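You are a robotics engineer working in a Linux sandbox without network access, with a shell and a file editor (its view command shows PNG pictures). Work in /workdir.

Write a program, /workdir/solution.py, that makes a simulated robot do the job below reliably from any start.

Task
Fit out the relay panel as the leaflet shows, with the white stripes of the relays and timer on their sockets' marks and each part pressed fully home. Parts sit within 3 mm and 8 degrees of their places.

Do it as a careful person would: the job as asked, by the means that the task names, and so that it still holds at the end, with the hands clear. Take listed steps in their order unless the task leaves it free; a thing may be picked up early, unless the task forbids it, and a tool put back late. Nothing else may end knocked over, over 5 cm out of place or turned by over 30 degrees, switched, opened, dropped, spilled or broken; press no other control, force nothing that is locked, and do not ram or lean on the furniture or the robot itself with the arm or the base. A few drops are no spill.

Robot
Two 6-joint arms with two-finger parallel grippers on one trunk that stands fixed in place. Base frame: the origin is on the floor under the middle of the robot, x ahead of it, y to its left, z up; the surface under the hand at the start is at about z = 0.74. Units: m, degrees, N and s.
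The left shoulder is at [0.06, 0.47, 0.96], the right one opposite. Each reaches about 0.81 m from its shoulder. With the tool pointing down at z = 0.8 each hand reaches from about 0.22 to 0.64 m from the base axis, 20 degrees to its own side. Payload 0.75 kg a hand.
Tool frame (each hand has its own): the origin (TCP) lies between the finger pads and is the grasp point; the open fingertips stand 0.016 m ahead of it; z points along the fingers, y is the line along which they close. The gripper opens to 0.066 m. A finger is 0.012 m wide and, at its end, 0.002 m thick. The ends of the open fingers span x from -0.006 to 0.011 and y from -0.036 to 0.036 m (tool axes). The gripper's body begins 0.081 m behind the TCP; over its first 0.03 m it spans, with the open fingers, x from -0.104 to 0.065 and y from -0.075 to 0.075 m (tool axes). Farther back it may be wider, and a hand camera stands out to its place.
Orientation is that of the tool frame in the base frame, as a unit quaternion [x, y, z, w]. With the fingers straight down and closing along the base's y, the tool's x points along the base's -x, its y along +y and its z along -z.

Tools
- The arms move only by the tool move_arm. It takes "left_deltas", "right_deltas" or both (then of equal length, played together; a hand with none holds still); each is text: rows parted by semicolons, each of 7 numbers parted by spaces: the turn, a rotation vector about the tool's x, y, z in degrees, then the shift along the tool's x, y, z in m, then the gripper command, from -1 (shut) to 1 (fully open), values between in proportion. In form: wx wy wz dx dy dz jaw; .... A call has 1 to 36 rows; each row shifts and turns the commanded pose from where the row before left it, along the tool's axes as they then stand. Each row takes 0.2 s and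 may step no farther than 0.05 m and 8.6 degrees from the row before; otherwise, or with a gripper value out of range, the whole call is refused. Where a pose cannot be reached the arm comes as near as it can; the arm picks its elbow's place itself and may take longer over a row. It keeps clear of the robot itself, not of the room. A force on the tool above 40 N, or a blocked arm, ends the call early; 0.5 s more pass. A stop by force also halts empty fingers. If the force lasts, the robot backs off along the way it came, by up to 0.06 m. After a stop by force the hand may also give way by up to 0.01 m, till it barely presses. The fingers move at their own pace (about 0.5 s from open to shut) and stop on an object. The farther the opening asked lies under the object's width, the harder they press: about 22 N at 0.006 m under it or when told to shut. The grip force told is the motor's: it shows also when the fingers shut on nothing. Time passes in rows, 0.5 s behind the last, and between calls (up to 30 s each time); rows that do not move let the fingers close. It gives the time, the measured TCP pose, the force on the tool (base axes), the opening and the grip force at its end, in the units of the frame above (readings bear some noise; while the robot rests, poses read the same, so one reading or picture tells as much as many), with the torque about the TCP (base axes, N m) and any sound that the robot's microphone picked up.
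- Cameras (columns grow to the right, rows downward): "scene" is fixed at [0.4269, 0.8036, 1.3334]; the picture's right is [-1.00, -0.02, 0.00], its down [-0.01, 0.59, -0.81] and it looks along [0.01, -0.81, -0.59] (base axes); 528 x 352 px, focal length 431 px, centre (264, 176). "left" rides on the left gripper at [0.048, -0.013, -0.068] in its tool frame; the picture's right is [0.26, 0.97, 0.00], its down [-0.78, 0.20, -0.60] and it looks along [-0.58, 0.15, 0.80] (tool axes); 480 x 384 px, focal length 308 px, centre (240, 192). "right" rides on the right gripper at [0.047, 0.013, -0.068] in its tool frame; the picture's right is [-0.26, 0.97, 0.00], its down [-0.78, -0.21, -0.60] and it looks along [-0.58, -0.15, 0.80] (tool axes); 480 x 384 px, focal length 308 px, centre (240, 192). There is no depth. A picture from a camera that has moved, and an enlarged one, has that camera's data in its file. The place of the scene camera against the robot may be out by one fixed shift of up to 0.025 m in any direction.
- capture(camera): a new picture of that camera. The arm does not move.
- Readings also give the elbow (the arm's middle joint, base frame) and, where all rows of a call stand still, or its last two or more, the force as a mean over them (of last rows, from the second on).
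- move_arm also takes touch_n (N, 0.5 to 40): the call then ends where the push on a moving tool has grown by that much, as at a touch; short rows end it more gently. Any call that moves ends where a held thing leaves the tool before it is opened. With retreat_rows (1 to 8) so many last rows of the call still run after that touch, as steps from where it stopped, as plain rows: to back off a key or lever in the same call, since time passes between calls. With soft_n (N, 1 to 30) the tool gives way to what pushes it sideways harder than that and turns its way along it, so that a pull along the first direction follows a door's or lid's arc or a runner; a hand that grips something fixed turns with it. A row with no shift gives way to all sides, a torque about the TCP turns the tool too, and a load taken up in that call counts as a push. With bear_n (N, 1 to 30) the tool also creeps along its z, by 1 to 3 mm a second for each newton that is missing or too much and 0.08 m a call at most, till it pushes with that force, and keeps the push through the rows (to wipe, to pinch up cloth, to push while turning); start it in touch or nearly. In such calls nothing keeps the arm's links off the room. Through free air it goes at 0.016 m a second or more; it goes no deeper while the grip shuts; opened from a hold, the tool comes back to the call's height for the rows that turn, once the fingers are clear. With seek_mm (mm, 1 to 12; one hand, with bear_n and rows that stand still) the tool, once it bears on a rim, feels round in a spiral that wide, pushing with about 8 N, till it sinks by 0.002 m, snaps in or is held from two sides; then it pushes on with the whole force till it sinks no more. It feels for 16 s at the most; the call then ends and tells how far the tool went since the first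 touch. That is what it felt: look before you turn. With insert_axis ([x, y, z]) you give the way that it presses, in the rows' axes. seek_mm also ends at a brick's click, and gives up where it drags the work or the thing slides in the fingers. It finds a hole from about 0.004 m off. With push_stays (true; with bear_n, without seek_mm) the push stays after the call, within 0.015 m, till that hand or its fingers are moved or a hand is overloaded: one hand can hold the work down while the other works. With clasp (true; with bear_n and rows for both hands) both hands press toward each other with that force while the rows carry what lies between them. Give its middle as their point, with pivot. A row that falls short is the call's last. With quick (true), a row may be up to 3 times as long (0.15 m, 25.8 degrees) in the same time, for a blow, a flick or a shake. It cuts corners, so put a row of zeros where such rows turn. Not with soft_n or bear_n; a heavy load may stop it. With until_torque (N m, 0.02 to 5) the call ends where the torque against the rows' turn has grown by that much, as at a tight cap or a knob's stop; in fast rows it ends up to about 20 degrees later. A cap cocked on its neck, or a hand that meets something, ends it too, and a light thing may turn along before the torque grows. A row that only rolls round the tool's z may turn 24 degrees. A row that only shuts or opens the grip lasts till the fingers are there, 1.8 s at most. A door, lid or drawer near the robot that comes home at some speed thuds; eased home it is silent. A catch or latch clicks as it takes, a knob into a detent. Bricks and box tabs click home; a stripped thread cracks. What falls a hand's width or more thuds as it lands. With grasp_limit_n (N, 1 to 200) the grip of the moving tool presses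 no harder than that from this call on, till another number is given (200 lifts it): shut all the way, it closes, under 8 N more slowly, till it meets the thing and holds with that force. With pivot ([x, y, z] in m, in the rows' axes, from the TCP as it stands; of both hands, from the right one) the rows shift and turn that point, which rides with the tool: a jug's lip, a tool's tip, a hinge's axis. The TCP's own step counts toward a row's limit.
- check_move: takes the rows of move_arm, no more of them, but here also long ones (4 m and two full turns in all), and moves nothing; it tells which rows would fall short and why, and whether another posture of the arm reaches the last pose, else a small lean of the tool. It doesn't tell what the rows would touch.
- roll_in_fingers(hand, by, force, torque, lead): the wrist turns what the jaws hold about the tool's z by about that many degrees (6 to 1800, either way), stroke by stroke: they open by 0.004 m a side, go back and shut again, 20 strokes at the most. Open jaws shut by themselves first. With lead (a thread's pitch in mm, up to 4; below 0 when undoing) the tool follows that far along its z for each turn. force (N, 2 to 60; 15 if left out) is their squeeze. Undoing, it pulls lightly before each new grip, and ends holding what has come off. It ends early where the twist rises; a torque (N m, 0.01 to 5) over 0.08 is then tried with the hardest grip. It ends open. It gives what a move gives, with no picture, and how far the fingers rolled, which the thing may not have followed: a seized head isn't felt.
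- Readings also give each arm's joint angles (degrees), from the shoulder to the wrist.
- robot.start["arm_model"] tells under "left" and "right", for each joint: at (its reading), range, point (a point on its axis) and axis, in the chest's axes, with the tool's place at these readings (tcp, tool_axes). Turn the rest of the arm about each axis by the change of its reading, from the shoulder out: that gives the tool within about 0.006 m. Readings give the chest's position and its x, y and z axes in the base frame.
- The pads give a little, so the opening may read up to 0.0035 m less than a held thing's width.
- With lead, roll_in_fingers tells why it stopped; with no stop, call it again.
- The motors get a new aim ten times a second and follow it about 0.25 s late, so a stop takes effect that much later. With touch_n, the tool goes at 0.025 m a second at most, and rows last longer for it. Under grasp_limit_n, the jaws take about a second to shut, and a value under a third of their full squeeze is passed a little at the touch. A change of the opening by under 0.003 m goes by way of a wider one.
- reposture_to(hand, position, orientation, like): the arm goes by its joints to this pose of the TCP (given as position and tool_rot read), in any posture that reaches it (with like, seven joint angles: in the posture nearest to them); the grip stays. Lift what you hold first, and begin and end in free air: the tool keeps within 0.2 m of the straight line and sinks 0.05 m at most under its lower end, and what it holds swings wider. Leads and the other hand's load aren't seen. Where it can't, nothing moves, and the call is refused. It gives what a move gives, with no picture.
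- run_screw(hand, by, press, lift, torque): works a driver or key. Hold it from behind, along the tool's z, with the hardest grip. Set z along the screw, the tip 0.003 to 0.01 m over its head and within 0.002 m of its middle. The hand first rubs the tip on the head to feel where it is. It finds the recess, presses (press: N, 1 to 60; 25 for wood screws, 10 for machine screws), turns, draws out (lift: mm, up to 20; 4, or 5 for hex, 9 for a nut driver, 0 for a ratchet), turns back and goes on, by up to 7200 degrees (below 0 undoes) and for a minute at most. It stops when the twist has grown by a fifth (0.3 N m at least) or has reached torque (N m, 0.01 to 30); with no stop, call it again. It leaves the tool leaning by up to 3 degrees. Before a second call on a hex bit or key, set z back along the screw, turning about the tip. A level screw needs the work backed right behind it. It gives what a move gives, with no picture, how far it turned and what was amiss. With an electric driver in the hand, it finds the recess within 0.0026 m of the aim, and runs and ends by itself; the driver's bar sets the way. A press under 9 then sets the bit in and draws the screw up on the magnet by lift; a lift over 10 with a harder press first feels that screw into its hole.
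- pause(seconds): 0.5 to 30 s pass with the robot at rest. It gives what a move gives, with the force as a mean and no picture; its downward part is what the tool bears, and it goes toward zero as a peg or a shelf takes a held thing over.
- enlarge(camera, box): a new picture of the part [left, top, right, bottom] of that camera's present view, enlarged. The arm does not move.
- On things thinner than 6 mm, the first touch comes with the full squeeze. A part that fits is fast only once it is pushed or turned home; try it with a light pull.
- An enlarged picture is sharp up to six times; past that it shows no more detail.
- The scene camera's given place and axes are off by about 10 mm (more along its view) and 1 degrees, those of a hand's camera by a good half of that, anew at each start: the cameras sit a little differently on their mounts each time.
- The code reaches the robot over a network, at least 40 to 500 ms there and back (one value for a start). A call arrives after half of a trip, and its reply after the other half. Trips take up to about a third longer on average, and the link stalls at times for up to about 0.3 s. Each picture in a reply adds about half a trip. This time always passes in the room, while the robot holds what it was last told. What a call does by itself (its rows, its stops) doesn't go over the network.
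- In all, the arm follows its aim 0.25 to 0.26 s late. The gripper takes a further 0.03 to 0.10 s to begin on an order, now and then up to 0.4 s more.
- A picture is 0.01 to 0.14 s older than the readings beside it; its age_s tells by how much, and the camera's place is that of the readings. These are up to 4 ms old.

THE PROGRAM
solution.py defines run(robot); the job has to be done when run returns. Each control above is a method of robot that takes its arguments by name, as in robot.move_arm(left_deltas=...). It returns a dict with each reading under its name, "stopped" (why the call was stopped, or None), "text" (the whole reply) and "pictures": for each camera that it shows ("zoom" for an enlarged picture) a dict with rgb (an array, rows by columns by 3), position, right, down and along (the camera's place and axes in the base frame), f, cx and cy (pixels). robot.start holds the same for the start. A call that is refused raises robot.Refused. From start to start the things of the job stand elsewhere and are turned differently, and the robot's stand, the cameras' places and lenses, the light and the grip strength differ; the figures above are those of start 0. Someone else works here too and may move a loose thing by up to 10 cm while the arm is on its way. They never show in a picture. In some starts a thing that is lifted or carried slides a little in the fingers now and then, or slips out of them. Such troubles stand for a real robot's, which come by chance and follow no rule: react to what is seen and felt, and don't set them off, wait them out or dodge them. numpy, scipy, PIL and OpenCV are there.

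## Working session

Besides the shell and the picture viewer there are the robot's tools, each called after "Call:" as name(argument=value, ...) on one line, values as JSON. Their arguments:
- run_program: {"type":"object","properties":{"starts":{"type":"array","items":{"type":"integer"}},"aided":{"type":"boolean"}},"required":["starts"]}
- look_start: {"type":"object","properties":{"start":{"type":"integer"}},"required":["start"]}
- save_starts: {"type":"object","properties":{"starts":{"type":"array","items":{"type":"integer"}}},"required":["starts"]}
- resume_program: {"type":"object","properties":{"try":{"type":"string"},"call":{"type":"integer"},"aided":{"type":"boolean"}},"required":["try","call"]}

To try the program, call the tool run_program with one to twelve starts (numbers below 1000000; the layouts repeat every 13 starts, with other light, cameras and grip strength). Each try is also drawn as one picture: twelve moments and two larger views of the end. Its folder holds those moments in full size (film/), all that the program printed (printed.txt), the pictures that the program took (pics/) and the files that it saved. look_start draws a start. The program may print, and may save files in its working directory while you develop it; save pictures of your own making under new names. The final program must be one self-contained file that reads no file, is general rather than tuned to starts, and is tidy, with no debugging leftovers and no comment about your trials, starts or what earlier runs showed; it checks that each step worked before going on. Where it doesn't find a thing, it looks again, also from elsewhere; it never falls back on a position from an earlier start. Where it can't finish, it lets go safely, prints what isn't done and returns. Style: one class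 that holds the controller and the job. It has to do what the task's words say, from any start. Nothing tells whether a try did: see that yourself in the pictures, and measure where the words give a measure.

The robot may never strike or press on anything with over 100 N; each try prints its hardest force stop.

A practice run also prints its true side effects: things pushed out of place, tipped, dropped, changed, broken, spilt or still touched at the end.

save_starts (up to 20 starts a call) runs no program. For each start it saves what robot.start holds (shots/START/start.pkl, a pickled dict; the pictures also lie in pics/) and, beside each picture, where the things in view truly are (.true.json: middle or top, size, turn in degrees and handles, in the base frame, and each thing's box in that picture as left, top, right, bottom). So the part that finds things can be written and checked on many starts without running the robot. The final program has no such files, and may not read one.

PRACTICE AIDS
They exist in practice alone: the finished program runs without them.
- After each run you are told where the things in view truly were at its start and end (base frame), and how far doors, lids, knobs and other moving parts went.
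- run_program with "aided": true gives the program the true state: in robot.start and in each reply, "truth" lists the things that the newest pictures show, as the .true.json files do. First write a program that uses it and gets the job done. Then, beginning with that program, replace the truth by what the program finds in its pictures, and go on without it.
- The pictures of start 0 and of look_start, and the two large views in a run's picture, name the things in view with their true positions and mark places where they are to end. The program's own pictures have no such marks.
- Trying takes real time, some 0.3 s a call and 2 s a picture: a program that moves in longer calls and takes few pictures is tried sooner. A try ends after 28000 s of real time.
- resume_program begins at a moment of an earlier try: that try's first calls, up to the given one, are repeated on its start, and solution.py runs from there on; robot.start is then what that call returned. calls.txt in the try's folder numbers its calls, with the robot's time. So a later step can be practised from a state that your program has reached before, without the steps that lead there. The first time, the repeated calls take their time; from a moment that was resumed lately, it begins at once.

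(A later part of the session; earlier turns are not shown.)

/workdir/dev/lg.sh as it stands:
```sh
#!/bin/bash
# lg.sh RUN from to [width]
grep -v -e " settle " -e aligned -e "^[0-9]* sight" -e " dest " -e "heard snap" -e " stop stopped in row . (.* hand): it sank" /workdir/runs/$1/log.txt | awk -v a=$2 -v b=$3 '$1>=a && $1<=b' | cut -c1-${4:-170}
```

```bash
cd /workdir && dev/lg.sh 035_start100 1240 1600 150; echo; dev/lg.sh 035_start103 1540 2110 150; echo; grep -B3 -A3 "limit" runs/035_start102/log.txt | cut -c1-150; echo; dev/lg.sh 035_start100 0 940 120 | grep -E "pass|blaP"
```

```text
1246 measure [145, 146] greC g 1.05 o 0.67 moved [-0.1 0. -1. ] 0 err [-0.4 -0.2 -0.3] tilt 1 0 yaw 90.00 89 
1251 measure [147, 148] greC g 1.05 o 0.71 moved [ 0.1 -0.1 0.1] 0 err [-0.7 -0. -0.8] tilt 0 0 yaw 90.00 90 
1256 pre [-0.4 0. 24.2 0.3 -0.2 -0.3]
1261 seek True [-0.6 -0.6 0. 0. 0.3 -1.5]
1261 relax [-2.8, -2.2, 1.2] 1.91
1280 in seat [149, 150] greC g 1.27 o 0.80 moved [ 0.2 -0. 0.3] 179 err [-0.1 -0.3 -1. ] tilt 0 0 yaw 89.00 -90 
1280 off seat 0.22 0.31 0.42 True
1448 pass False 8 ['greycover', 'redplug', 'yellowplug', 'blueplug', 'blackplug', 'bluerelay', 'orangerelay', 'greyrelay']
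1479 inspect [175, 176] redP g 1.12 o 0.81 moved [-0.3 0.3 -0. ] 1 err [ 0.2 -0.9 -0.3] tilt 0 0 yaw -26.00 -25 
1488 inspect [177, 178] greC g 1.15 o 0.73 moved [-0.8 -0.8 0.8] 0 err [ 1.3 -0.4 -1.7] tilt 0 0 yaw 105.00 105 
1507 inspect [179, 180] oraR g 1.12 o 0.84 moved [0.1 1.1 0.5] 0 err [-1.2 0.9 0.8] tilt 0 0 yaw -147.00 -146 [ 3.9 -1.4 -1.2 -1.2]
1520 inspect [181, 182] bluP g 1.11 o 0.77 moved [0.5 1.3 1.7] 3 err [-0.7 -0. -1.2] tilt 74 75 yaw -22.00 -21 
1534 inspect [183, 184] bluR g 1.00 o 0.83 moved [ 0.1 -0.5 -0.1] 0 err [-0.3 -0.6 -0. ] tilt 0 0 yaw -126.00 -125 [ 3.6 -1.6 -1.2 -1.7]
1547 inspect [185, 186] greR g 0.80 o 0.77 moved [0.7 0.2 2.8] 1 err [-58.9 207.9 -10.7] tilt 77 89 yaw 0.00 66 [ 0.1 -0.2 -0.9 -0.7]
1552 more [ 0.8 -0.3 -0.8 -0.9] blue
1569 inspect [188, 189] greR g 1.24 o 0.82 moved [ 4. -0.3 2.6] 122 err [-0.3 1.1 -0.8] tilt 77 76 yaw 0.00 0 [ 1.3 -0.3 -0.3 -1. ]
1586 inspect [190, 191] yelP g 0.96 o 0.82 moved [-0. -0. 1.3] 0 err [ 0.2 -0.6 0.8] tilt 0 0 yaw -101.00 -101 
1596 inspect [192, 193] blaP g 0.90 o 0.77 moved [ 0.2 0. -1.1] 0 err [-0.2 1.5 -1.1] tilt 0 0 yaw -8.00 -7 
1596 pass True 3 []
1596 pass False 16 []
1596 pass True 6 []
1596 ==== MOVE grey cover 0.03 right [ 595. -506.1 756.3] call 542 cpu 221 real 1411

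1549 in seat [201, 202] bluR g 0.97 o 0.85 moved [ 0.1 -0.1 -0.5] 0 err [-1. 0.3 0. ] tilt 0 0 yaw -90.00 -89 [ 2.3 -0.6 -0.4 -0.9]
1549 off seat 0.15 -0.35 0.15 True
1681 pass False 8 ['bluerelay', 'orangerelay', 'greyrelay']
1702 inspect [227, 228] greR g 1.32 o 0.82 moved [ 0. 0.1 -0.2] 1 err [-1. 0.6 -0. ] tilt 0 0 yaw -74.00 -73 [ 1.5 -1.5 -1.1 -1.6]
1712 inspect [229, 230] oraR g 1.15 o 0.83 moved [-1.2 0.7 -0.1] 90 err [-3.4 1. -0.8] tilt 90 90 yaw -116.00 -24 [ 0.9 -0.6 -0. 0. ]
1716 more [ 0.6 -0.9 -0.2 -0.2] blue
1723 more [ 0.4 -0.6 -0.4 -0.2] blue
1723 pass True 3 ['orangerelay']
1723 pass False 16 ['orangerelay']
1723 pass True 6 ['orangerelay']
1886 pass False 8 ['orangerelay']
1886 pass True 3 ['orangerelay']
1886 pass False 16 ['orangerelay']
1886 pass True 6 ['orangerelay']
2051 pass False 8 ['bluerelay', 'orangerelay', 'greyrelay']
2072 inspect [281, 282] greR g 1.33 o 0.83 moved [ 0.1 0.1 -0.2] 0 err [-0.9 0.7 0.1] tilt 0 0 yaw -74.00 -73 [ 1.7 -1.5 -1.1 -1.6]
2082 inspect [283, 284] oraR g 1.07 o 0.85 moved [-1.6 0.4 1.2] 90 err [-3.8 0.9 -0.3] tilt 90 90 yaw -116.00 -31 [ 0.2 -0.7 -0.3 0. ]
2089 more [ 0.6 -0.9 -0.3 0.3] orange
2091 more [ 0.9 -1. -0.3 0.5] orange
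2104 inspect [287, 288] bluR g 0.93 o 0.84 moved [-0.9 -0.1 -1.9] 0 err [-2.5 -1.3 -1. ] tilt 0 0 yaw -129.00 -129 [ 2.5 -1.3 -0.9 -1.3]
2104 pass True 3 []
2104 pass False 16 []
2104 pass True 6 []
2104 ==== MOVE orange relay 11.19 left [533.7 378.4 755.7] call 941 cpu 290 real 2037

876 measure [103, 104] redF g 0.99 o 0.81 moved [-0.3 0.1 -0. ] 0 err [-0.1 0.4 -0.6] tilt 17 23 yaw 91.00 90 
879 settle [-1.2 0. 0. ] -0.91 [-0.1 -0.4 -0.4]
879 pre [ 1.2 -8. 18. 0.2 -0.4 0.3]
888 stop stopped in row 3 (right hand): the force on the tool passed its limit at 45 N (the readings are from after the []
888 seek False [-1.4 -0.8 1.8 -0.7 0.9 1.4]
888 aligned 105 0.71 [ 0.2 -2. -1.2 -0.6 -0.3 -0.1]
888 aligned 106 0.70 [ 0.4 0.7 -0.4 0.2 -0.2 0.1]

211 pass False 8 ['greenfuse', 'redfuse', 'greycover', 'redplug', 'yellowplug', 'blueplug', 'blackplug', 'bluerelay', 'o
433 inspect [56, 57] blaP g 0.86 o 0.77 moved [-0.5 0.1 -0.3] 0 err [-0.3 1.4 -1.1] tilt 0 0 yaw -8.00 -7 
443 pass True 3 ['greycover']
443 pass False 16 ['greycover']
524 pass True 6 ['greycover']
775 pass False 8 ['greycover']
790 pass True 3 ['greycover']
790 pass False 16 ['greycover']
874 pass True 6 ['greycover']
```

```bash
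cd /workdir && wc -l src/*.py dev/x_base.py
```

```text
   199 src/a_geom.py
   138 src/b_models.py
   236 src/c_vision.py
   190 src/d_arm.py
   359 src/e_find.py
   106 src/e_plan.py
   289 src/f_grasp.py
   701 src/g_control.py
    52 dev/x_base.py
  2270 total
```

```bash
cd /workdir && cat src/g_control.py
```

```text
# ---------------------------------------------------------------- the controller and the job

class PanelFitter:
    """Drives the two arms and fits out the panel. A step that goes wrong raises RuntimeError and is tried anew."""

    def __init__(self, robot):
        self.robot = robot
        self.mishaps = (RuntimeError, ValueError, robot.Refused)
        self.reading = robot.start
        self.aim = {hand: self.read_pose(hand) for hand in SIDE}
        self.rows_since_aim = {hand: np.inf for hand in SIDE}
        self.bias = {hand: np.zeros(6) for hand in SIDE}
        self.jaws = {hand: FULL_OPENING for hand in SIDE}
        self.mounts = {hand: inverse(self.aim[hand]) @ camera_of(robot.start["pictures"][hand]) for hand in SIDE}
        self.balance = {hand: np.ones(3, np.float32) for hand in SIDE}
        self.errors = np.zeros(27)
        self.sightings = {hand: [] for hand in SIDE}
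        self.station = make_model(STATION, 3)
        self.bench = bare_map()
        self.clutter = np.full(MAP_SIZE, TABLE + 0.2, np.float32)
        self.seats = []
        self.parts = []
        self.latched = 0
        self.jolted = np.zeros((1, 3))
        self.searches = 0
        self.held = None
        self.at_work = None

    # ------------------------------------------------------------ what is known

    @property
    def panel(self):
        return panel_pose(self.errors)

    @property
    def fitted(self):
        return [part for part in self.parts if part.get("home")]

    @property
    def fixed(self):
        """Map of the bench with the panel, the holders and the fitted parts."""
        return heights_with(self.bench, self.fitted)

    def read_pose(self, hand):
        return pose(Rotation.from_quat(self.reading[hand + "_tool_rot"]).as_matrix(),
                    self.reading[hand + "_position"])

    def opening(self, hand):
        return self.reading[hand + "_opening"]

    def listened(self, reply):
        """Counts the snap of a part that goes home and the pop of one that comes loose, and passes the reply on."""
        heard = str(reply.get("heard"))
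        self.latched += heard.count("snap") - heard.count("pop")
        if "pop" in heard:
            self.jolted = np.vstack([apply(self.tool(hand), hand_points(self.opening(hand))) for hand in SIDE])
        return reply

    def true_pose(self, hand, told):
        return forward(hand, joints(hand, told) + arm_errors(self.errors, hand)[0])

    def tool(self, hand):
        """Where the tool truly is."""
        return self.true_pose(hand, self.read_pose(hand))

    def heights(self, but=None):
        """Map of all that stands on the bench."""
        return heights_with(np.maximum(self.bench, self.clutter), others(self.parts, but, self.held))

    # ------------------------------------------------------------ moving

    def order_for(self, hand, tool):
        """The command that brings the tool to a true pose."""
        angles = joints(hand, tool)
        angles = angles - arm_errors(self.errors, hand)[0] - droop(angles)
        return forward(hand, angles.clip(-JOINT_ENDS, JOINT_ENDS))

    def play(self, hand, orders, **options):
        """Sends commanded poses as rows, with more rows between those far apart; tells whether all of them ran."""
        poses = [self.aim[hand]]
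        for order in orders:
            step = offset(poses[-1], order)
            count = int(max(norm(step[:3]) / 0.045, norm(step[3:]) / np.radians(8))) + 1
            poses += list(between(poses[-1], order, np.arange(1, count + 1) / count))
        for first in range(0, len(poses) - 1, 36):
            chunk = np.array(poses[first:first + 37])
            steps = offset(chunk[:-1], chunk[1:])
            jaw = np.full(len(steps), np.clip(2 * self.jaws[hand] / FULL_OPENING - 1, -1, 1))
            rows = np.c_[np.degrees(steps[:, 3:]), steps[:, :3], jaw]
            text = "; ".join(" ".join(f"{value:.6f}" for value in row) for row in rows)
            self.reading = self.listened(self.robot.move_arm(**{hand + "_deltas": text}, **options))
            self.aim[hand] = chunk[-1]
            self.rows_since_aim[hand] += len(rows)
            if self.reading["stopped"] or "short" in self.reading["text"] or options:
                self.aim[hand], self.rows_since_aim[hand] = self.read_pose(hand), np.inf
                return False
        return True

    def renew_aim(self, hand):
        """After a stop or after many rows the commanded pose is known but roughly; this sets it anew, in free air."""
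        if self.rows_since_aim[hand] < 150:
            return
        order = self.order_for(hand, self.tool(hand))
        with contextlib.suppress(self.robot.Refused):
            self.reading = self.listened(self.robot.reposture_to(
                hand=hand, position=order[:3, 3].tolist(), like=self.reading[hand + "_joint angles"],
                orientation=Rotation.from_matrix(order[:3, :3]).as_quat().tolist()))
            self.aim[hand], self.rows_since_aim[hand] = order, 0

    def set_jaws(self, hand, opening):
        if opening != self.jaws[hand]:
            self.jaws[hand] = opening
            self.play(hand, [self.aim[hand]] * 3)

    def steer(self, hand, path):
        """Moves through true poses, with the correction that the last arrivals called for."""
        bias = self.bias[hand]
        if not self.play(hand, self.order_for(hand, pose(at=bias[:3]) @ np.asarray(path) @ pose(spin(bias[3:])))):
            raise RuntimeError(self.reading["stopped"] or "the arm fell short")

    def way_to(self, hand, goal):
        """The path to a true pose: up as far as needed, across by the joints, and down."""
        start, shares = self.tool(hand), np.linspace(0, 1, 50)
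        points = hand_points(max(self.jaws[hand], self.opening(hand)))
        if self.held and hand == self.at_work:
            points = np.vstack([points, apply(self.held["in_hand"], self.held["kind"]["rough"]["points"])])
        first, last = joints(hand, np.array([start, goal]))
        across = forward(hand, first + (last - first) * shares[:, None])
        heights = self.heights().clip(TABLE + (0.055 if lacking(self.parts) else 0))
        across = shift(z=max(0.035 - headroom(padded(heights, 0.016), across, points).min(), 0)) @ across
        return np.concatenate([between(start, across[0], shares), across, between(across[-1], goal, shares)])

    def travel(self, hand, goal, make_room=True):
        """Takes the tool to a true pose. If the other arm is in the way, the one that is not at work draws back."""
        other = OTHER[hand]
        apart = arms_apart(hand, self.way_to(hand, goal)[55:], self.tool(other)).min()
        if make_room and apart < (0.17 if other == self.at_work else 0.24):
            self.park(hand if other == self.at_work else other)
        self.bias[hand] = np.zeros(6)
        for _ in range(3):
            self.renew_aim(hand)
            path = paced(self.way_to(hand, goal), 0.025 if self.held and hand == self.at_work else 0.04)
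            if self.play(hand, self.order_for(hand, np.array([*path, goal]))):
                return
            if self.reading["stopped"]:
                break
        raise RuntimeError(self.reading["stopped"] or "the arm fell short")

    def park(self, hand):
        if np.abs(joints(hand, self.aim[hand]) - PARKED)[:3].max() > 10:
            self.travel(hand, forward(hand, PARKED), False)

    def rise(self, hand):
        """Lifts the hand, at first in the plane of its fingers; tells whether it could."""
        way = finger_plane(self.tool(hand))
        steps = np.outer([4, 10, 20, 25, 25], way) + np.outer([12, 16, 20, 30, 50], UP)
        return self.play(hand, pose(at=steps * MM) @ self.aim[hand])

    def relax(self, hand):
        """Eases the command till the arm would hardly spring aside if what it touches let it go."""
        for _ in range(4):
            angles = joints(hand, self.aim[hand])
            eased = angles + 0.8 * flexing(hand, angles, self.reading[hand + "_wrist_force"])
            step = inverse(forward(hand, angles)) @ forward(hand, eased)
            self.note("  relax", self.reading[hand + "_wrist_force"], norm(step[:3, 3]) * 1e3)
            if norm(step[:3, 3]) < 0.005:
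                return
            self.play(hand, [self.aim[hand] @ step] * 5)

    def miss(self, hand, goal, point=PAD, way=UP):
        """How far a point of the tool is from its goal: sideways, as a vector, and along the way."""
        miss = apply(self.tool(hand), point[None])[0] - apply(goal, point[None])[0]
        return miss - way * (miss @ way), miss @ way

    def settle(self, hand, goal, within, tries, point=PAD, way=UP):
        """Corrects the command, step by step, till a point of the tool rests at its goal or bears on something."""
        for attempt in range(tries):
            aside, height = self.miss(hand, goal, point, way)
            askew = offset(goal, self.tool(hand))[3:]
            square = norm(askew) < np.radians(1.5) or attempt > 1
            self.note("settle", aside * 1e3, height * 1e3, askew * 57.3)
            if (square and norm(aside) < within and height < 0.0012) or self.reading[hand + "_wrist_force"][2] > 15:
                return
            self.bias[hand][:3] -= 0.7 * aside + way * (0.8 * height if height > 0.001 else 0)
            self.bias[hand][3:] -= 0 if square else 0.7 * askew
            self.steer(hand, [goal] * 2)

    # ------------------------------------------------------------ looking

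    def look(self, hand, at=None, field=0.15):
        """Takes a picture, if a point is given then of a field that wide round it, and leaves out the fingers."""
        if at is None:
            picture = self.listened(self.robot.capture(camera=hand))["pictures"][hand]
        else:
            whole = make_view(self.robot.start["pictures"][hand], self.tool(hand) @ self.mounts[hand])
            size = np.array(whole["free"].shape[::-1])
            part = (size * np.clip(field * whole["f"] / norm(whole["camera"][:3, 3] - at) / size[0], 0.17, 1)).round()
            corner = np.clip(pixels(whole, at[None])[0] - part / 2, 0, size - part).round()
            box = [int(value) for value in (*corner, *(corner + part))]
            picture = self.listened(self.robot.enlarge(camera=hand, box=box))["pictures"]["zoom"]
        view = {**make_view(picture, self.mounts[hand]), "hand": hand, "told": self.read_pose(hand)}
        view = self.placed(without(view, [(finger_solids(self.opening(hand)), np.eye(4))], 1.2))
        other = OTHER[hand]
        return without(view, [(hand_solids(self.opening(other)), self.tool(other))] if other == self.at_work else [], 2)

    def look_from(self, hand, tool, at=None, field=0.15):
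        """A list of the one view from this pose; it is empty if the arm doesn't get there."""
        try:
            self.travel(hand, tool)
        except RuntimeError:
            return []
        self.set_jaws(hand, FULL_OPENING)
        return [self.look(hand, at, field)]

    def placed(self, view):
        """The view with its camera's pose and colour balance as they are known by now."""
        hand = view["hand"]
        camera = self.true_pose(hand, view["told"]) @ nudge(arm_errors(self.errors, hand)[1]) @ self.mounts[hand]
        return {**view, "camera": camera, "balance": self.balance[hand]}

    def aligned(self, view):
        """The view with its camera put right by what it shows of the panel and the holders."""
        clear = without(view, bodies(self.parts), 1.5)
        if lookup(clear["free"], pixels(view, apply(self.panel, self.station["points"]))).sum() < 250:
            return view
        seen, _, support = refine(self.station, self.panel, [clear], (2.5, 1.5, 0.8, 0.4, 0.25), stiffness(1, 0.3))
        self.note("   aligned", view.get("n"), support, offset(self.panel, seen) * U)
        return {**view, "camera": self.panel @ inverse(seen) @ view["camera"]} if support > 0.5 else view

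    def sight_panel(self, view):
        """Finds the panel in a view and improves the calibration by it."""
        hand, rough = view["hand"], rough_panel()
        known = any(self.sightings.values())
        guess = self.panel if known else shift(0.5, 0, TABLE)
        if known and lookup(view["free"], pixels(view, apply(guess, rough["spots"]))).mean() < 0.25:
            return
        if len(self.sightings[hand]) < 6:
            yaws, reach = (np.arange(-9, 10, 3), 0.06) if known else (np.arange(-180, 180, 4), 0.3)
            scores, poses = search(rough, guess @ turn("z", yaws), [view], guess[:3, 3], reach, 0.005)
            near = combined(poses[scores.argmax()], shift(z=np.array([-0.012, 0, 0.012])),
                            *(turn(axis, [-3, 0, 3]) for axis in "xyz"))
            scores, poses = search(rough, near, [view], near[0, :3, 3], 0.02, 0.003)
            guess = poses[scores.argmax()]
        found, information, support = refine(self.station, guess, [view], (2.5, 2, 1.5, 0.7, 0.3), stiffness(20, 4))
        self.note("sight", hand, support, offset(self.panel, found) * U)
        if support > 0.58:
            camera = inverse(found) @ view["camera"]
            change = carried(inverse(camera))
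            spread = change @ np.linalg.inv(information / 20 + stiffness(50, 10)) @ change.T
            scale = np.linalg.cholesky(np.linalg.inv(spread + np.linalg.inv(stiffness(0.4, 0.1)))).T
            self.sightings[hand].append((joints(hand, view["told"]), camera, scale))
            self.errors = calibrate(self.errors, self.mounts, self.sightings)

    def scout(self, hand):
        """Looks round till the hand's camera has seen the panel twice, and measures its mount; gives the views."""
        told, best, views = self.mounts[hand], 0, []
        for reach, bearing in ((0.42, 55), (0.42, 33), (0.3, 45), (0.42, 70), (0.5, 45), (0.36, 20), (0.34, 62)):
            place = shift(*SHOULDER[hand][:2], 1.03) @ turn("z", -SIDE[hand] * bearing) @ shift(reach)
            for view in self.look_from(hand, place @ turn("y", 180)):
                if best < 0.7:
                    mount, support = find_mount({**view, "camera": told, "free": np.ones_like(view["free"])},
                                                self.opening(hand))
                    self.note("mount", support, offset(told, mount) * U)
                    if support > best:
                        self.mounts[hand], best = mount, support
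                        view = self.look(hand)
                views.append(view)
                self.sight_panel(view)
            if len(self.sightings[hand]) >= 2:
                break
        if not self.sightings[hand]:
            raise RuntimeError("the relay panel is nowhere to be seen")
        return views

    def find_panel(self):
        """Finds the panel and calibrates each arm on it; gives the views."""
        views = []
        for hand in SIDE:
            self.park(OTHER[hand])
            own = self.scout(hand)
            for tool in survey_poses(hand, self.panel):
< truncated lines 284-416 >
..., -1]) @ inverse(move["grasp"])
        self.held = part
        self.rise(hand)
        self.check_hold(hand)

    def check_hold(self, hand):
        """Keeps track of the held part, and lets it drop out of the books if it has left the fingers."""
        self.held["pose"] = self.tool(hand) @ self.held["in_hand"]
        if self.opening(hand) < 0.006 or "left the tool" in str(self.reading["stopped"]):
            self.held = None
            raise RuntimeError("the part slipped out of the fingers")

    def watch(self, hand, frame):
        """Takes the other hand to where it sees, from the side, the held part's foot when that is at this pose."""
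        points = apply(frame, self.held["kind"]["rough"]["points"])
        foot = points[np.argsort(points[:, 2])[:len(points) // 2]]
        other, tool = OTHER[hand], frame @ inverse(self.held["in_hand"])
        cost, goal = lookout(other, self.tool(other), foot[::len(foot) // 20], self.heights(), self.clutter,
                             apply(tool, CAMERA[None]), 33, NEAR + (0.6,), (tool, self.opening(hand)))
        if cost < np.inf:
            self.travel(other, goal)
            self.set_jaws(other, FULL_OPENING)
        return cost < np.inf

    def measure(self, hand, watched):
        """Finds how the part lies in the fingers, with this hand's camera and, if it watches, the other's."""
        self.check_hold(hand)
        part, tool, views = self.held, self.tool(hand), [self.aligned(self.look(hand))]
        if watched:
            views.append(self.aligned(self.look(OTHER[hand], middle_of(part) - 0.02 * UP, 0.17)))
        views = [unblocked(view, middle_of(part), others(self.parts, part)) for view in views]
        support, frame = fit_in_hand(part, tool, views)
        self.seen("measure", {**part, "pose": frame, "outline": support}, views, part)
        if support > 0.45 + 0.1 * ramp(norm(offset(part["pose"], frame) * [10, 10, 10, 1, 1, 1]), 0.1, 0.3):
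            part.update(with_stripe({**part, "pose": frame}, views))
            part["in_hand"] = inverse(tool) @ part["pose"]

    def destination(self, move, failed, aimed_at):
        """Where the held part best goes, as it now lies in the hand: to its seat, or to a rest on the way."""
        part, places, costs = move["part"], move["rests"], move["onward"].clip(0, 60)
        if move["seated"]:
            seats = alike(part["kind"], move["seated"]["pose"])
            places, costs = np.concatenate([places, seats]), np.r_[costs, np.zeros(len(seats))]
        tools, opening = places @ inverse(part["in_hand"]), move["width"] + RELEASE
        costs = costs + np.min([effort(move["hand"], move["margins"], shift(z=lift * MM) @ tools, opening) + lift
                                for lift in (0, 2, 5, 12)], 0)
        for place, extra in [(place, 3) for place in failed] + [(place, -1.5) for place in aimed_at]:
            costs += extra * (np.abs(places - place).max((1, 2)) < 0.6) * (norm(places[:, :3, 3] - place[:3, 3]) < 0.01)
        self.note("dest", costs.min(), costs.argmin() >= len(move["rests"]))
        if costs.min() == np.inf:
            raise RuntimeError("the part lies badly in the fingers")
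        return {"kind": part["kind"], "pose": places[costs.argmin()], "home": costs.argmin() >= len(move["rests"])}

    def deliver(self, move):
        """Brings the held part to its seat or its rest and lets go of it."""
        hand, part, failed, aimed_at = move["hand"], move["part"], [], []
        for _ in range(7):
            target = self.destination(move, failed, aimed_at)
            entry = ENTRY[part["kind"]["shape"]] if lowest(part["kind"], target["pose"]) > TABLE + MM else 0
            self.travel(hand, shift(z=entry + 0.038) @ target["pose"] @ inverse(part["in_hand"]))
            self.check_hold(hand)
            watched = self.watch(hand, shift(z=entry + 0.01) @ target["pose"])
            self.measure(hand, watched)
            aimed_at = [target["pose"]]
            target = self.destination(move, failed, aimed_at)
            above = shift(z=entry + 0.008) @ target["pose"]
            change = offset(self.tool(hand), above @ inverse(part["in_hand"]))
            if norm(change[:3]) > 0.06 or norm(change[3:]) > np.radians(20):
                continue
            self.steer(hand, shift(z=np.array([30, 24, 14, 6, 0, 0]) * MM) @ above @ inverse(part["in_hand"]))
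            self.settle(hand, above @ inverse(part["in_hand"]), 0.002, 3, part["in_hand"][:3, 3])
            if self.insert(hand, target, watched) if entry else self.set_down(hand, target):
                self.let_go(hand)
                return
            failed.append(target["pose"])
            self.rise(hand)
        raise RuntimeError("the part doesn't go in")

    def set_down(self, hand, target):
        """Lowers the held part on to the bench."""
        goal = target["pose"] @ inverse(self.held["in_hand"])
        self.steer(hand, shift(z=np.array([5, 3, 1, 0]) * MM) @ goal)
        self.settle(hand, shift(z=-MM) @ goal, 0.02, 3)
        self.note("set down", self.miss(hand, goal)[1] * 1e3)
        return True

    def insert(self, hand, target, watched):
        """Feels the held part into its hole and, at its seat, pushes it home; tells whether it has entered."""
        part, latched = self.held, self.latched
        self.measure(hand, watched)
        above = shift(z=ENTRY[part["kind"]["shape"]] + 0.008) @ target["pose"]
        self.steer(hand, [above @ inverse(part["in_hand"])] * 2)
        self.settle(hand, above @ inverse(part["in_hand"]), 0.0012, 4, part["in_hand"][:3, 3])
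        self.note("pre", offset(target["pose"], self.tool(hand) @ part["in_hand"]) * U)
        self.play(hand, [self.aim[hand]] * 3, bear_n=18 if target["home"] else 5, seek_mm=4,
                  insert_axis=(-self.tool(hand)[2, :3]).tolist())
        self.note("seek", self.latched > latched, offset(target["pose"], self.tool(hand) @ part["in_hand"]) * U)
        if self.latched > latched:
            part["in_hand"] = inverse(self.tool(hand)) @ target["pose"]
        else:
            self.measure(hand, watched)
            if not entered(part, target):
                return False
        if target["home"] and (self.latched <= latched or part["kind"]["shape"] in ("plug", "relay")):
            self.push(hand, target["pose"] @ inverse(part["in_hand"]), 19)
        part["snapped"] = self.latched > latched
        return True

    def push(self, hand, goal, most):
        """Pushes straight down toward a pose, with up to `most` newtons, and eases off again."""
        drift = np.zeros(3)
        for depth in np.arange(4, 80, 5) * MM:
            aside, height = self.miss(hand, goal)
            drift -= 0.4 * aside
            order = self.order_for(hand, pose(at=drift) @ pushing(hand, shift(z=height) @ goal, depth))
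            ran = self.play(hand, [order] * 2)
            self.note("  push", depth * 1e3, aside[:2] * 1e3, height * 1e3, self.reading[hand + "_wrist_force"], False)
            if not ran or height < -0.004 or self.reading[hand + "_wrist_force"][2] > most:
                break
        self.bias[hand] = np.zeros(6)
        self.play(hand, [self.order_for(hand, self.tool(hand))] * 2)

    def let_go(self, hand):
        """Opens the jaws and lifts the hand off the part."""
        self.relax(hand)
        part, tool = self.held, self.tool(hand)
        part["pose"], self.held = tool @ part["in_hand"], None
        self.set_jaws(hand, self.widest(tool, self.opening(hand) + 0.002 + RELEASE, part))
        self.rise(hand)

    def poise(self, hand, touch):
        """Brings the shut fingertips to rest just over a pose; gives that pose as put right by sight of the panel."""
        self.at_work = hand
        self.travel(hand, shift(z=0.04 + max(-headroom(self.heights(), touch, hand_points(FULL_OPENING)), 0)) @ touch)
        self.set_jaws(hand, 0)
        view = self.look(hand)
        touch = view["camera"] @ inverse(self.aligned(view)["camera"]) @ touch
        self.steer(hand, shift(z=np.array([40, 32, 22, 14, 9, 9]) * MM) @ touch)
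        self.settle(hand, shift(z=0.009) @ touch, 0.0012, 4, TIP)
        return touch

    def drag(self, part):
        """Drags a part that no grasp reaches to a better place, with the shut fingertips on its top."""
        hand, path = drag_plan(part, self.heights(part))
        self.note("drag", hand, path[0, :3, 3] * 1e3, path[-1, :3, 3] * 1e3)
        path = self.poise(hand, path[0]) @ inverse(path[0]) @ path
        start = self.tool(hand)[:3, 3]
        for goal in path[:0:-3][::-1]:
            way = np.outer(np.r_[np.zeros(6), np.linspace(0, 1, 9), 1], -self.miss(hand, goal, TIP)[0])
            self.play(hand, pose(at=way) @ self.aim[hand], bear_n=2, insert_axis=(-self.tool(hand)[2, :3]).tolist())
            self.note("  dragged", (self.tool(hand) - goal)[:3, 3] * 1e3, self.reading[hand + "_wrist_force"])
            if self.reading["stopped"] or norm(self.miss(hand, goal, TIP)[0]) > 0.018:
                break
        part["pose"] = pose(at=(self.tool(hand)[:3, 3] - start) * [1, 1, 0]) @ part["pose"]
        self.rise(hand)

    def press(self, part, seated):
        """Presses a part that stands in its seat home, with the shut fingertips."""
        part["presses"] = part.get("presses", 0) + 1
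        self.note("PRESS", *np.multiply(off_seat(part, seated), (1e3, 1e3, 1)), part.get("snapped"))
        hand, goal = press_plan(seated, margins_of(self.heights(part)))
        touch, latched = self.poise(hand, pose(at=middle_of(part) - middle_of(seated)) @ goal), self.latched
        self.steer(hand, shift(z=np.array([6, 4, 3, 3]) * MM) @ touch)
        self.push(hand, pose(at=middle_of(seated) - middle_of(part)) @ touch, 23)
        part["snapped"] = part.get("snapped") or self.latched > latched
        self.rise(hand)

    def recover(self, move):
        """After a mishap: puts back what is still held, frees the fingers and lifts the hand."""
        hand = self.at_work
        if hand is None:
            return
        if self.held:
            with contextlib.suppress(RuntimeError):
                self.check_hold(hand)
                self.rise(hand)
                self.travel(hand, shift(z=0.04) @ move["tool"])
                self.steer(hand, shift(z=np.array([30, 20, 12, 6, 3, 3]) * MM) @ move["tool"])
        if self.held:
            self.let_go(hand)
        else:
            self.set_jaws(hand, min(max(self.jaws[hand], self.opening(hand) + PLAY), FULL_OPENING))
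            self.rise(hand)

    # ------------------------------------------------------------ the job

    def advance(self, to_do, part):
        """Does one thing toward filling the first of these seats, in which this part, if any, already stands."""
        move = None
        if not part or part.get("presses", 0) >= 3:
            move = next_move(to_do, self.parts, np.maximum(self.fixed, self.clutter), self.panel)
            part = move["part"]
            self.note("==== MOVE", part["kind"]["colour"], part["kind"]["shape"], move["cost"], move.get("hand"), middle_of(part))
            part.update(moves=part.get("moves", 0) + 1, presses=0, snapped=False)
        try:
            if not move:
                self.press(part, to_do[0])
            elif move["cost"] == np.inf:
                self.drag(part)
            else:
                self.take(move)
                self.deliver(move)
            part["failed"] = []
        except self.mishaps as mishap:
            print(f"{name_of(part['kind'])}: {mishap}")
            self.note("MISHAP", mishap)
            if move and "tool" in move:
                part.setdefault("failed", []).append(move["tool"])
            self.recover(move)
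        self.at_work = None
        self.follow(part)

    def refasten(self):
        """If a fitted part was heard to come loose, presses one after the other, the nearest first, till one snaps."""
        for part in sorted(self.fitted, key=lambda part: norm(self.jolted - middle_of(part)).min()):
            if self.latched >= len(self.fitted):
                return
            try:
                self.press(part, part)
            except self.mishaps:
                self.recover(None)
            self.at_work = None
        if self.latched < len(self.fitted):
            print("A part was not heard to latch, though all that can be reached were pressed again.")
            self.latched = len(self.fitted)

    def fill(self, to_do):
        """Works at the first of these seats till a part is seen to be home in it; tells whether one is."""
        seated, searches = to_do[0], self.searches
        for attempts_left in range(12, -1, -1):
            self.note("step", len(to_do))
            loose = [part for part in self.parts if part["kind"] is seated["kind"] and not part.get("home")]
            part = next((part for part in loose if entered(part, seated)), None)
            if part and is_home(part, seated):
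                self.note("off seat", *np.multiply(off_seat(part, seated), (1e3, 1e3, 1)), part.get("snapped"))
                part.update(seated)
                self.refasten()
                return True
            if not attempts_left or not (loose or self.searches < searches + 3):
                break
            try:
                self.refasten()
                if loose:
                    self.advance(to_do, part)
                else:
                    self.search_bench()
            except self.mishaps as mishap:
                print(f"{name_of(seated['kind'])}: {mishap}")
                self.note("OUTER MISHAP", mishap)
        return False

    def work(self, to_do):
        """Fills these seats in turn. One that gives trouble is put off, once, to the end of its step."""
        put_off = []
        while to_do:
            done, seated, to_do = self.fill(to_do), to_do[0], to_do[1:]
            if not done:
                if any(seated is other for other in put_off):
                    raise RuntimeError(f"the {name_of(seated['kind'])} can't be fitted")
                put_off.append(seated)
                to_do.insert(sum(other["kind"]["shape"] == seated["kind"]["shape"] for other in to_do), seated)

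    def fit_out(self):
        """Does the whole job, takes the hands clear and prints what is left undone."""
        try:
            self.map_bench(self.find_panel())
            if lacking(self.parts):
                self.search_bench()
            self.work(self.seats)
        except self.mishaps as mishap:
            print("Stopped:", mishap)
        for hand in SIDE:
            with contextlib.suppress(*self.mishaps):
                self.park(hand)
        names = [name_of(kind) for kind in lacking(self.fitted)]
        print("Not fitted: " + ", ".join(names) if names else "All parts are fitted.")

    def note(self, *words):
        pass

    def seen(self, *things):
        pass


def run(robot):
    PanelFitter(robot).fit_out()
```

```bash
cd /workdir && sed -n 278,422p src/g_control.py
```

```text
        """Finds the panel and calibrates each arm on it; gives the views."""
        views = []
        for hand in SIDE:
            self.park(OTHER[hand])
            own = self.scout(hand)
            for tool in survey_poses(hand, self.panel):
                for view in self.look_from(hand, tool):
                    own.append(view)
                    self.sight_panel(view)
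            self.balance[hand] = balance_of([self.placed(view) for view in own], self.panel)
            views += own
        raise_map(self.bench, STATION, self.panel)
        self.seats = [{"kind": kind, "pose": self.panel @ seat, "home": True} for kind, seat in steps_of_job()]
        return [self.placed(view) for view in views]

    def search_bench(self):
        """Looks over the whole bench again, each time from other places, and every other time for all loose parts."""
        self.searches += 1
        aside, views = 0.03 * (-1) ** self.searches * (self.searches % 3 > 0), []
        if self.searches % 2 == 0:
            self.parts = self.fitted
        for hand in SIDE:
            self.park(OTHER[hand])
            for tool in survey_poses(hand, self.panel @ shift(-aside, SIDE[hand] * abs(aside))):
                views += [self.aligned(view) for view in self.look_from(hand, tool)]
        self.map_bench(views)

    def view_of(self, points, parts, views, field, elevation, distances):
        """One more view of the points, past these parts and from another side than these views; as a list."""
        site, heights = points.mean(0), heights_with(self.fixed, parts)
        shun = [view["camera"][:3, 3] for view in views]
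        options = {hand: lookout(hand, self.tool(hand), points, heights, self.clutter, shun, elevation, distances)
                   for hand in SIDE}
        hand = min(SIDE, key=lambda hand: options[hand][0])
        if options[hand][0] == np.inf:
            return []
        if norm(self.tool(OTHER[hand])[:3, 3] - site) < 0.8 * field:
            self.park(OTHER[hand])
        return [self.aligned(view) for view in self.look_from(hand, options[hand][1], site, field)]

    def inspect(self, guess, kinds):
        """Looks closely at the supposed place of a part; gives the part that is there, of one of these kinds' shapes."""
        points, known, views = apply(guess["pose"], guess["kind"]["rough"]["points"]), others(self.parts, guess), []
        for elevation in (60, 42):
            views += self.view_of(points[::len(points) // 20], known, views, 0.15, elevation, NEAR)
        if not views:
            return None
        for fit in (fit_in_seat(seated, views) for seated in self.seats if entered(guess, seated)):
            self.seen("in seat", fit, views, guess)
            if fit["grade"] > 0.55 and fit["outline"] > 0.7 and kind_by_colour(fit, views, known) is fit["kind"]:
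                return fit
        best = best_fit(guess, kinds, views, self.fixed, known)
        self.seen("inspect", best, views, guess)
        if not convincing(best, views):
            return None
        while in_doubt(best, views) and len(views) < 4:
            top = apply(best["pose"], np.array([(x, y, 0.054) for x in (-0.013, 0.013) for y in (-0.013, 0.013)]))
            more = self.view_of(top, known + [best], views, 0.15, 30, NEAR)
            if not more:
                break
            views.append(centred(more[0], best["kind"], best["pose"]))
            best = with_stripe(best, views[-1:])
            best["kind"] = kind_by_colour(best, views, known)
            self.note("  more", best["stripe"], best["kind"]["colour"])
        return best

    def take_stock(self, views):
        """Looks in the views for the parts that are lacking, and makes sure of each by a close look."""
        sites, refuted = sites_of(*cast_votes(views), self.fixed), []
        for leaning, own, any_colour, least in ((False, 8, 0, 0.55), (True, 3, 0, 0.55), (False, 16, 25, 0.3),
                                                (True, 6, 6, 0.3)):
            patience = len(refuted) + 4
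            self.note("pass", leaning, own, [kind["colour"] + kind["shape"] for kind in lacking(self.parts)])
            for guess in guesses(lacking(self.parts), sites, views, self.fixed, self.parts, leaning, own, any_colour):
                kinds = lacking(self.parts)
                if (guess["grade"] > least and len(refuted) < patience and any(kind is guess["kind"] for kind in kinds)
                        and not any(overlap(guess, part) for part in self.parts + refuted)):
                    part = self.inspect(guess, kinds)
                    (self.parts if part else refuted).append(part or guess)

    def map_bench(self, views):
        """Finds the parts and the other things on the bench in views of the whole of it."""
        def clutter():
            return clutter_of(views, [(STATION, self.panel)] + bodies(self.parts), heights_with(self.fixed, self.parts))

        self.clutter = clutter()
        self.take_stock(views)
        self.clutter = clutter()

    def follow(self, part):
        """Finds out where a part has got to: at its supposed place, or else round about it."""
        found = self.inspect(part, [part["kind"]])
        if found:
            part.update(found)
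            return
        self.parts, views = others(self.parts, part), []
        around = np.r_[middle_of(part)[:2], TABLE + 0.035] + 0.06 * turn("z", np.arange(0, 360, 45))[:, :3, 0]
        for elevation in (85, 65, 65, 60, 60):
            views += self.view_of(around, self.parts, views, 0.5, elevation, FAR)
        self.take_stock(views)

    # ------------------------------------------------------------ handling

    def widest(self, tool, opening, part):
        """The opening, made wider where there is room for that; at a cover the fingertips stay over its top."""
        more = np.array([0.014, 0.007, 0]) * (0.3 if part["kind"]["shape"] == "cover" else 1)
        openings = np.minimum(opening + more, FULL_OPENING)
        return openings[crowding(margins_of(self.heights(part))[1:], np.array([tool] * 3), openings).argmin()]

    def take(self, move):
        """Makes sure that the part is still in its place, grips and lifts it."""
        hand, part = move["hand"], move["part"]
        self.at_work = hand
        self.travel(hand, hover_pose(hand, move["tool"], self.heights()))
        self.set_jaws(hand, FULL_OPENING)
        view = self.look(hand, middle_of(part))
        frame, outline = spotted(part, unblocked(view, middle_of(part), others(self.parts, part)))
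        self.seen("hover", {**part, "pose": frame, "outline": outline}, [view], part)
        if outline < 0.52 or norm(offset(part["pose"], frame)[:3]) > 0.007:
            raise RuntimeError("the part isn't where it was")
        goal = frame @ inverse(part["pose"]) @ move["tool"]
        way = finger_plane(goal)
        self.jaws[hand] = self.widest(move["tool"], move["opening"], part)
        within = 0.0012 if self.jaws[hand] == move["opening"] else 0.002
        top = (apply(frame, part["kind"]["fine"]["corners"]) @ way).max()
        gate = pose(at=way * (top + 0.007 - (apply(goal, hand_points(self.jaws[hand])[:20]) @ way).min())) @ goal
        self.steer(hand, shift(z=np.array([34, 34, 26, 16, 7, 0, 0]) * MM) @ gate)
        self.settle(hand, gate, within, 5, way=way)
        self.steer(hand, between(gate, pose(at=0.004 * way) @ goal, [0.25, 0.5, 0.75, 1, 1]))
        aside, height = self.miss(hand, goal, way=way)
        self.bias[hand][:3] -= 0.7 * aside + way * np.clip(height - 0.004, -0.004, 0)
        self.steer(hand, [goal] * 2)
        self.settle(hand, goal, within, 2, way=way)
        self.set_jaws(hand, 0)
        lag = offset(goal, self.tool(hand))[:3]
        self.note("shut", self.opening(hand) * 1e3, move["width"] * 1e3, lag * 1e3, self.reading[hand + "_grasp_force"])
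        if not -0.006 < self.opening(hand) - move["width"] < 0.005 or lag[2] < -0.007:
            raise RuntimeError("the jaws didn't shut on the part as they should")
        part["in_hand"] = pose(at=lag * [-1, 0, -1]) @ inverse(move["grasp"])
        self.held = part
        self.rise(hand)
        self.check_hold(hand)

    def check_hold(self, hand):
        """Keeps track of the held part, and lets it drop out of the books if it has left the fingers."""
```

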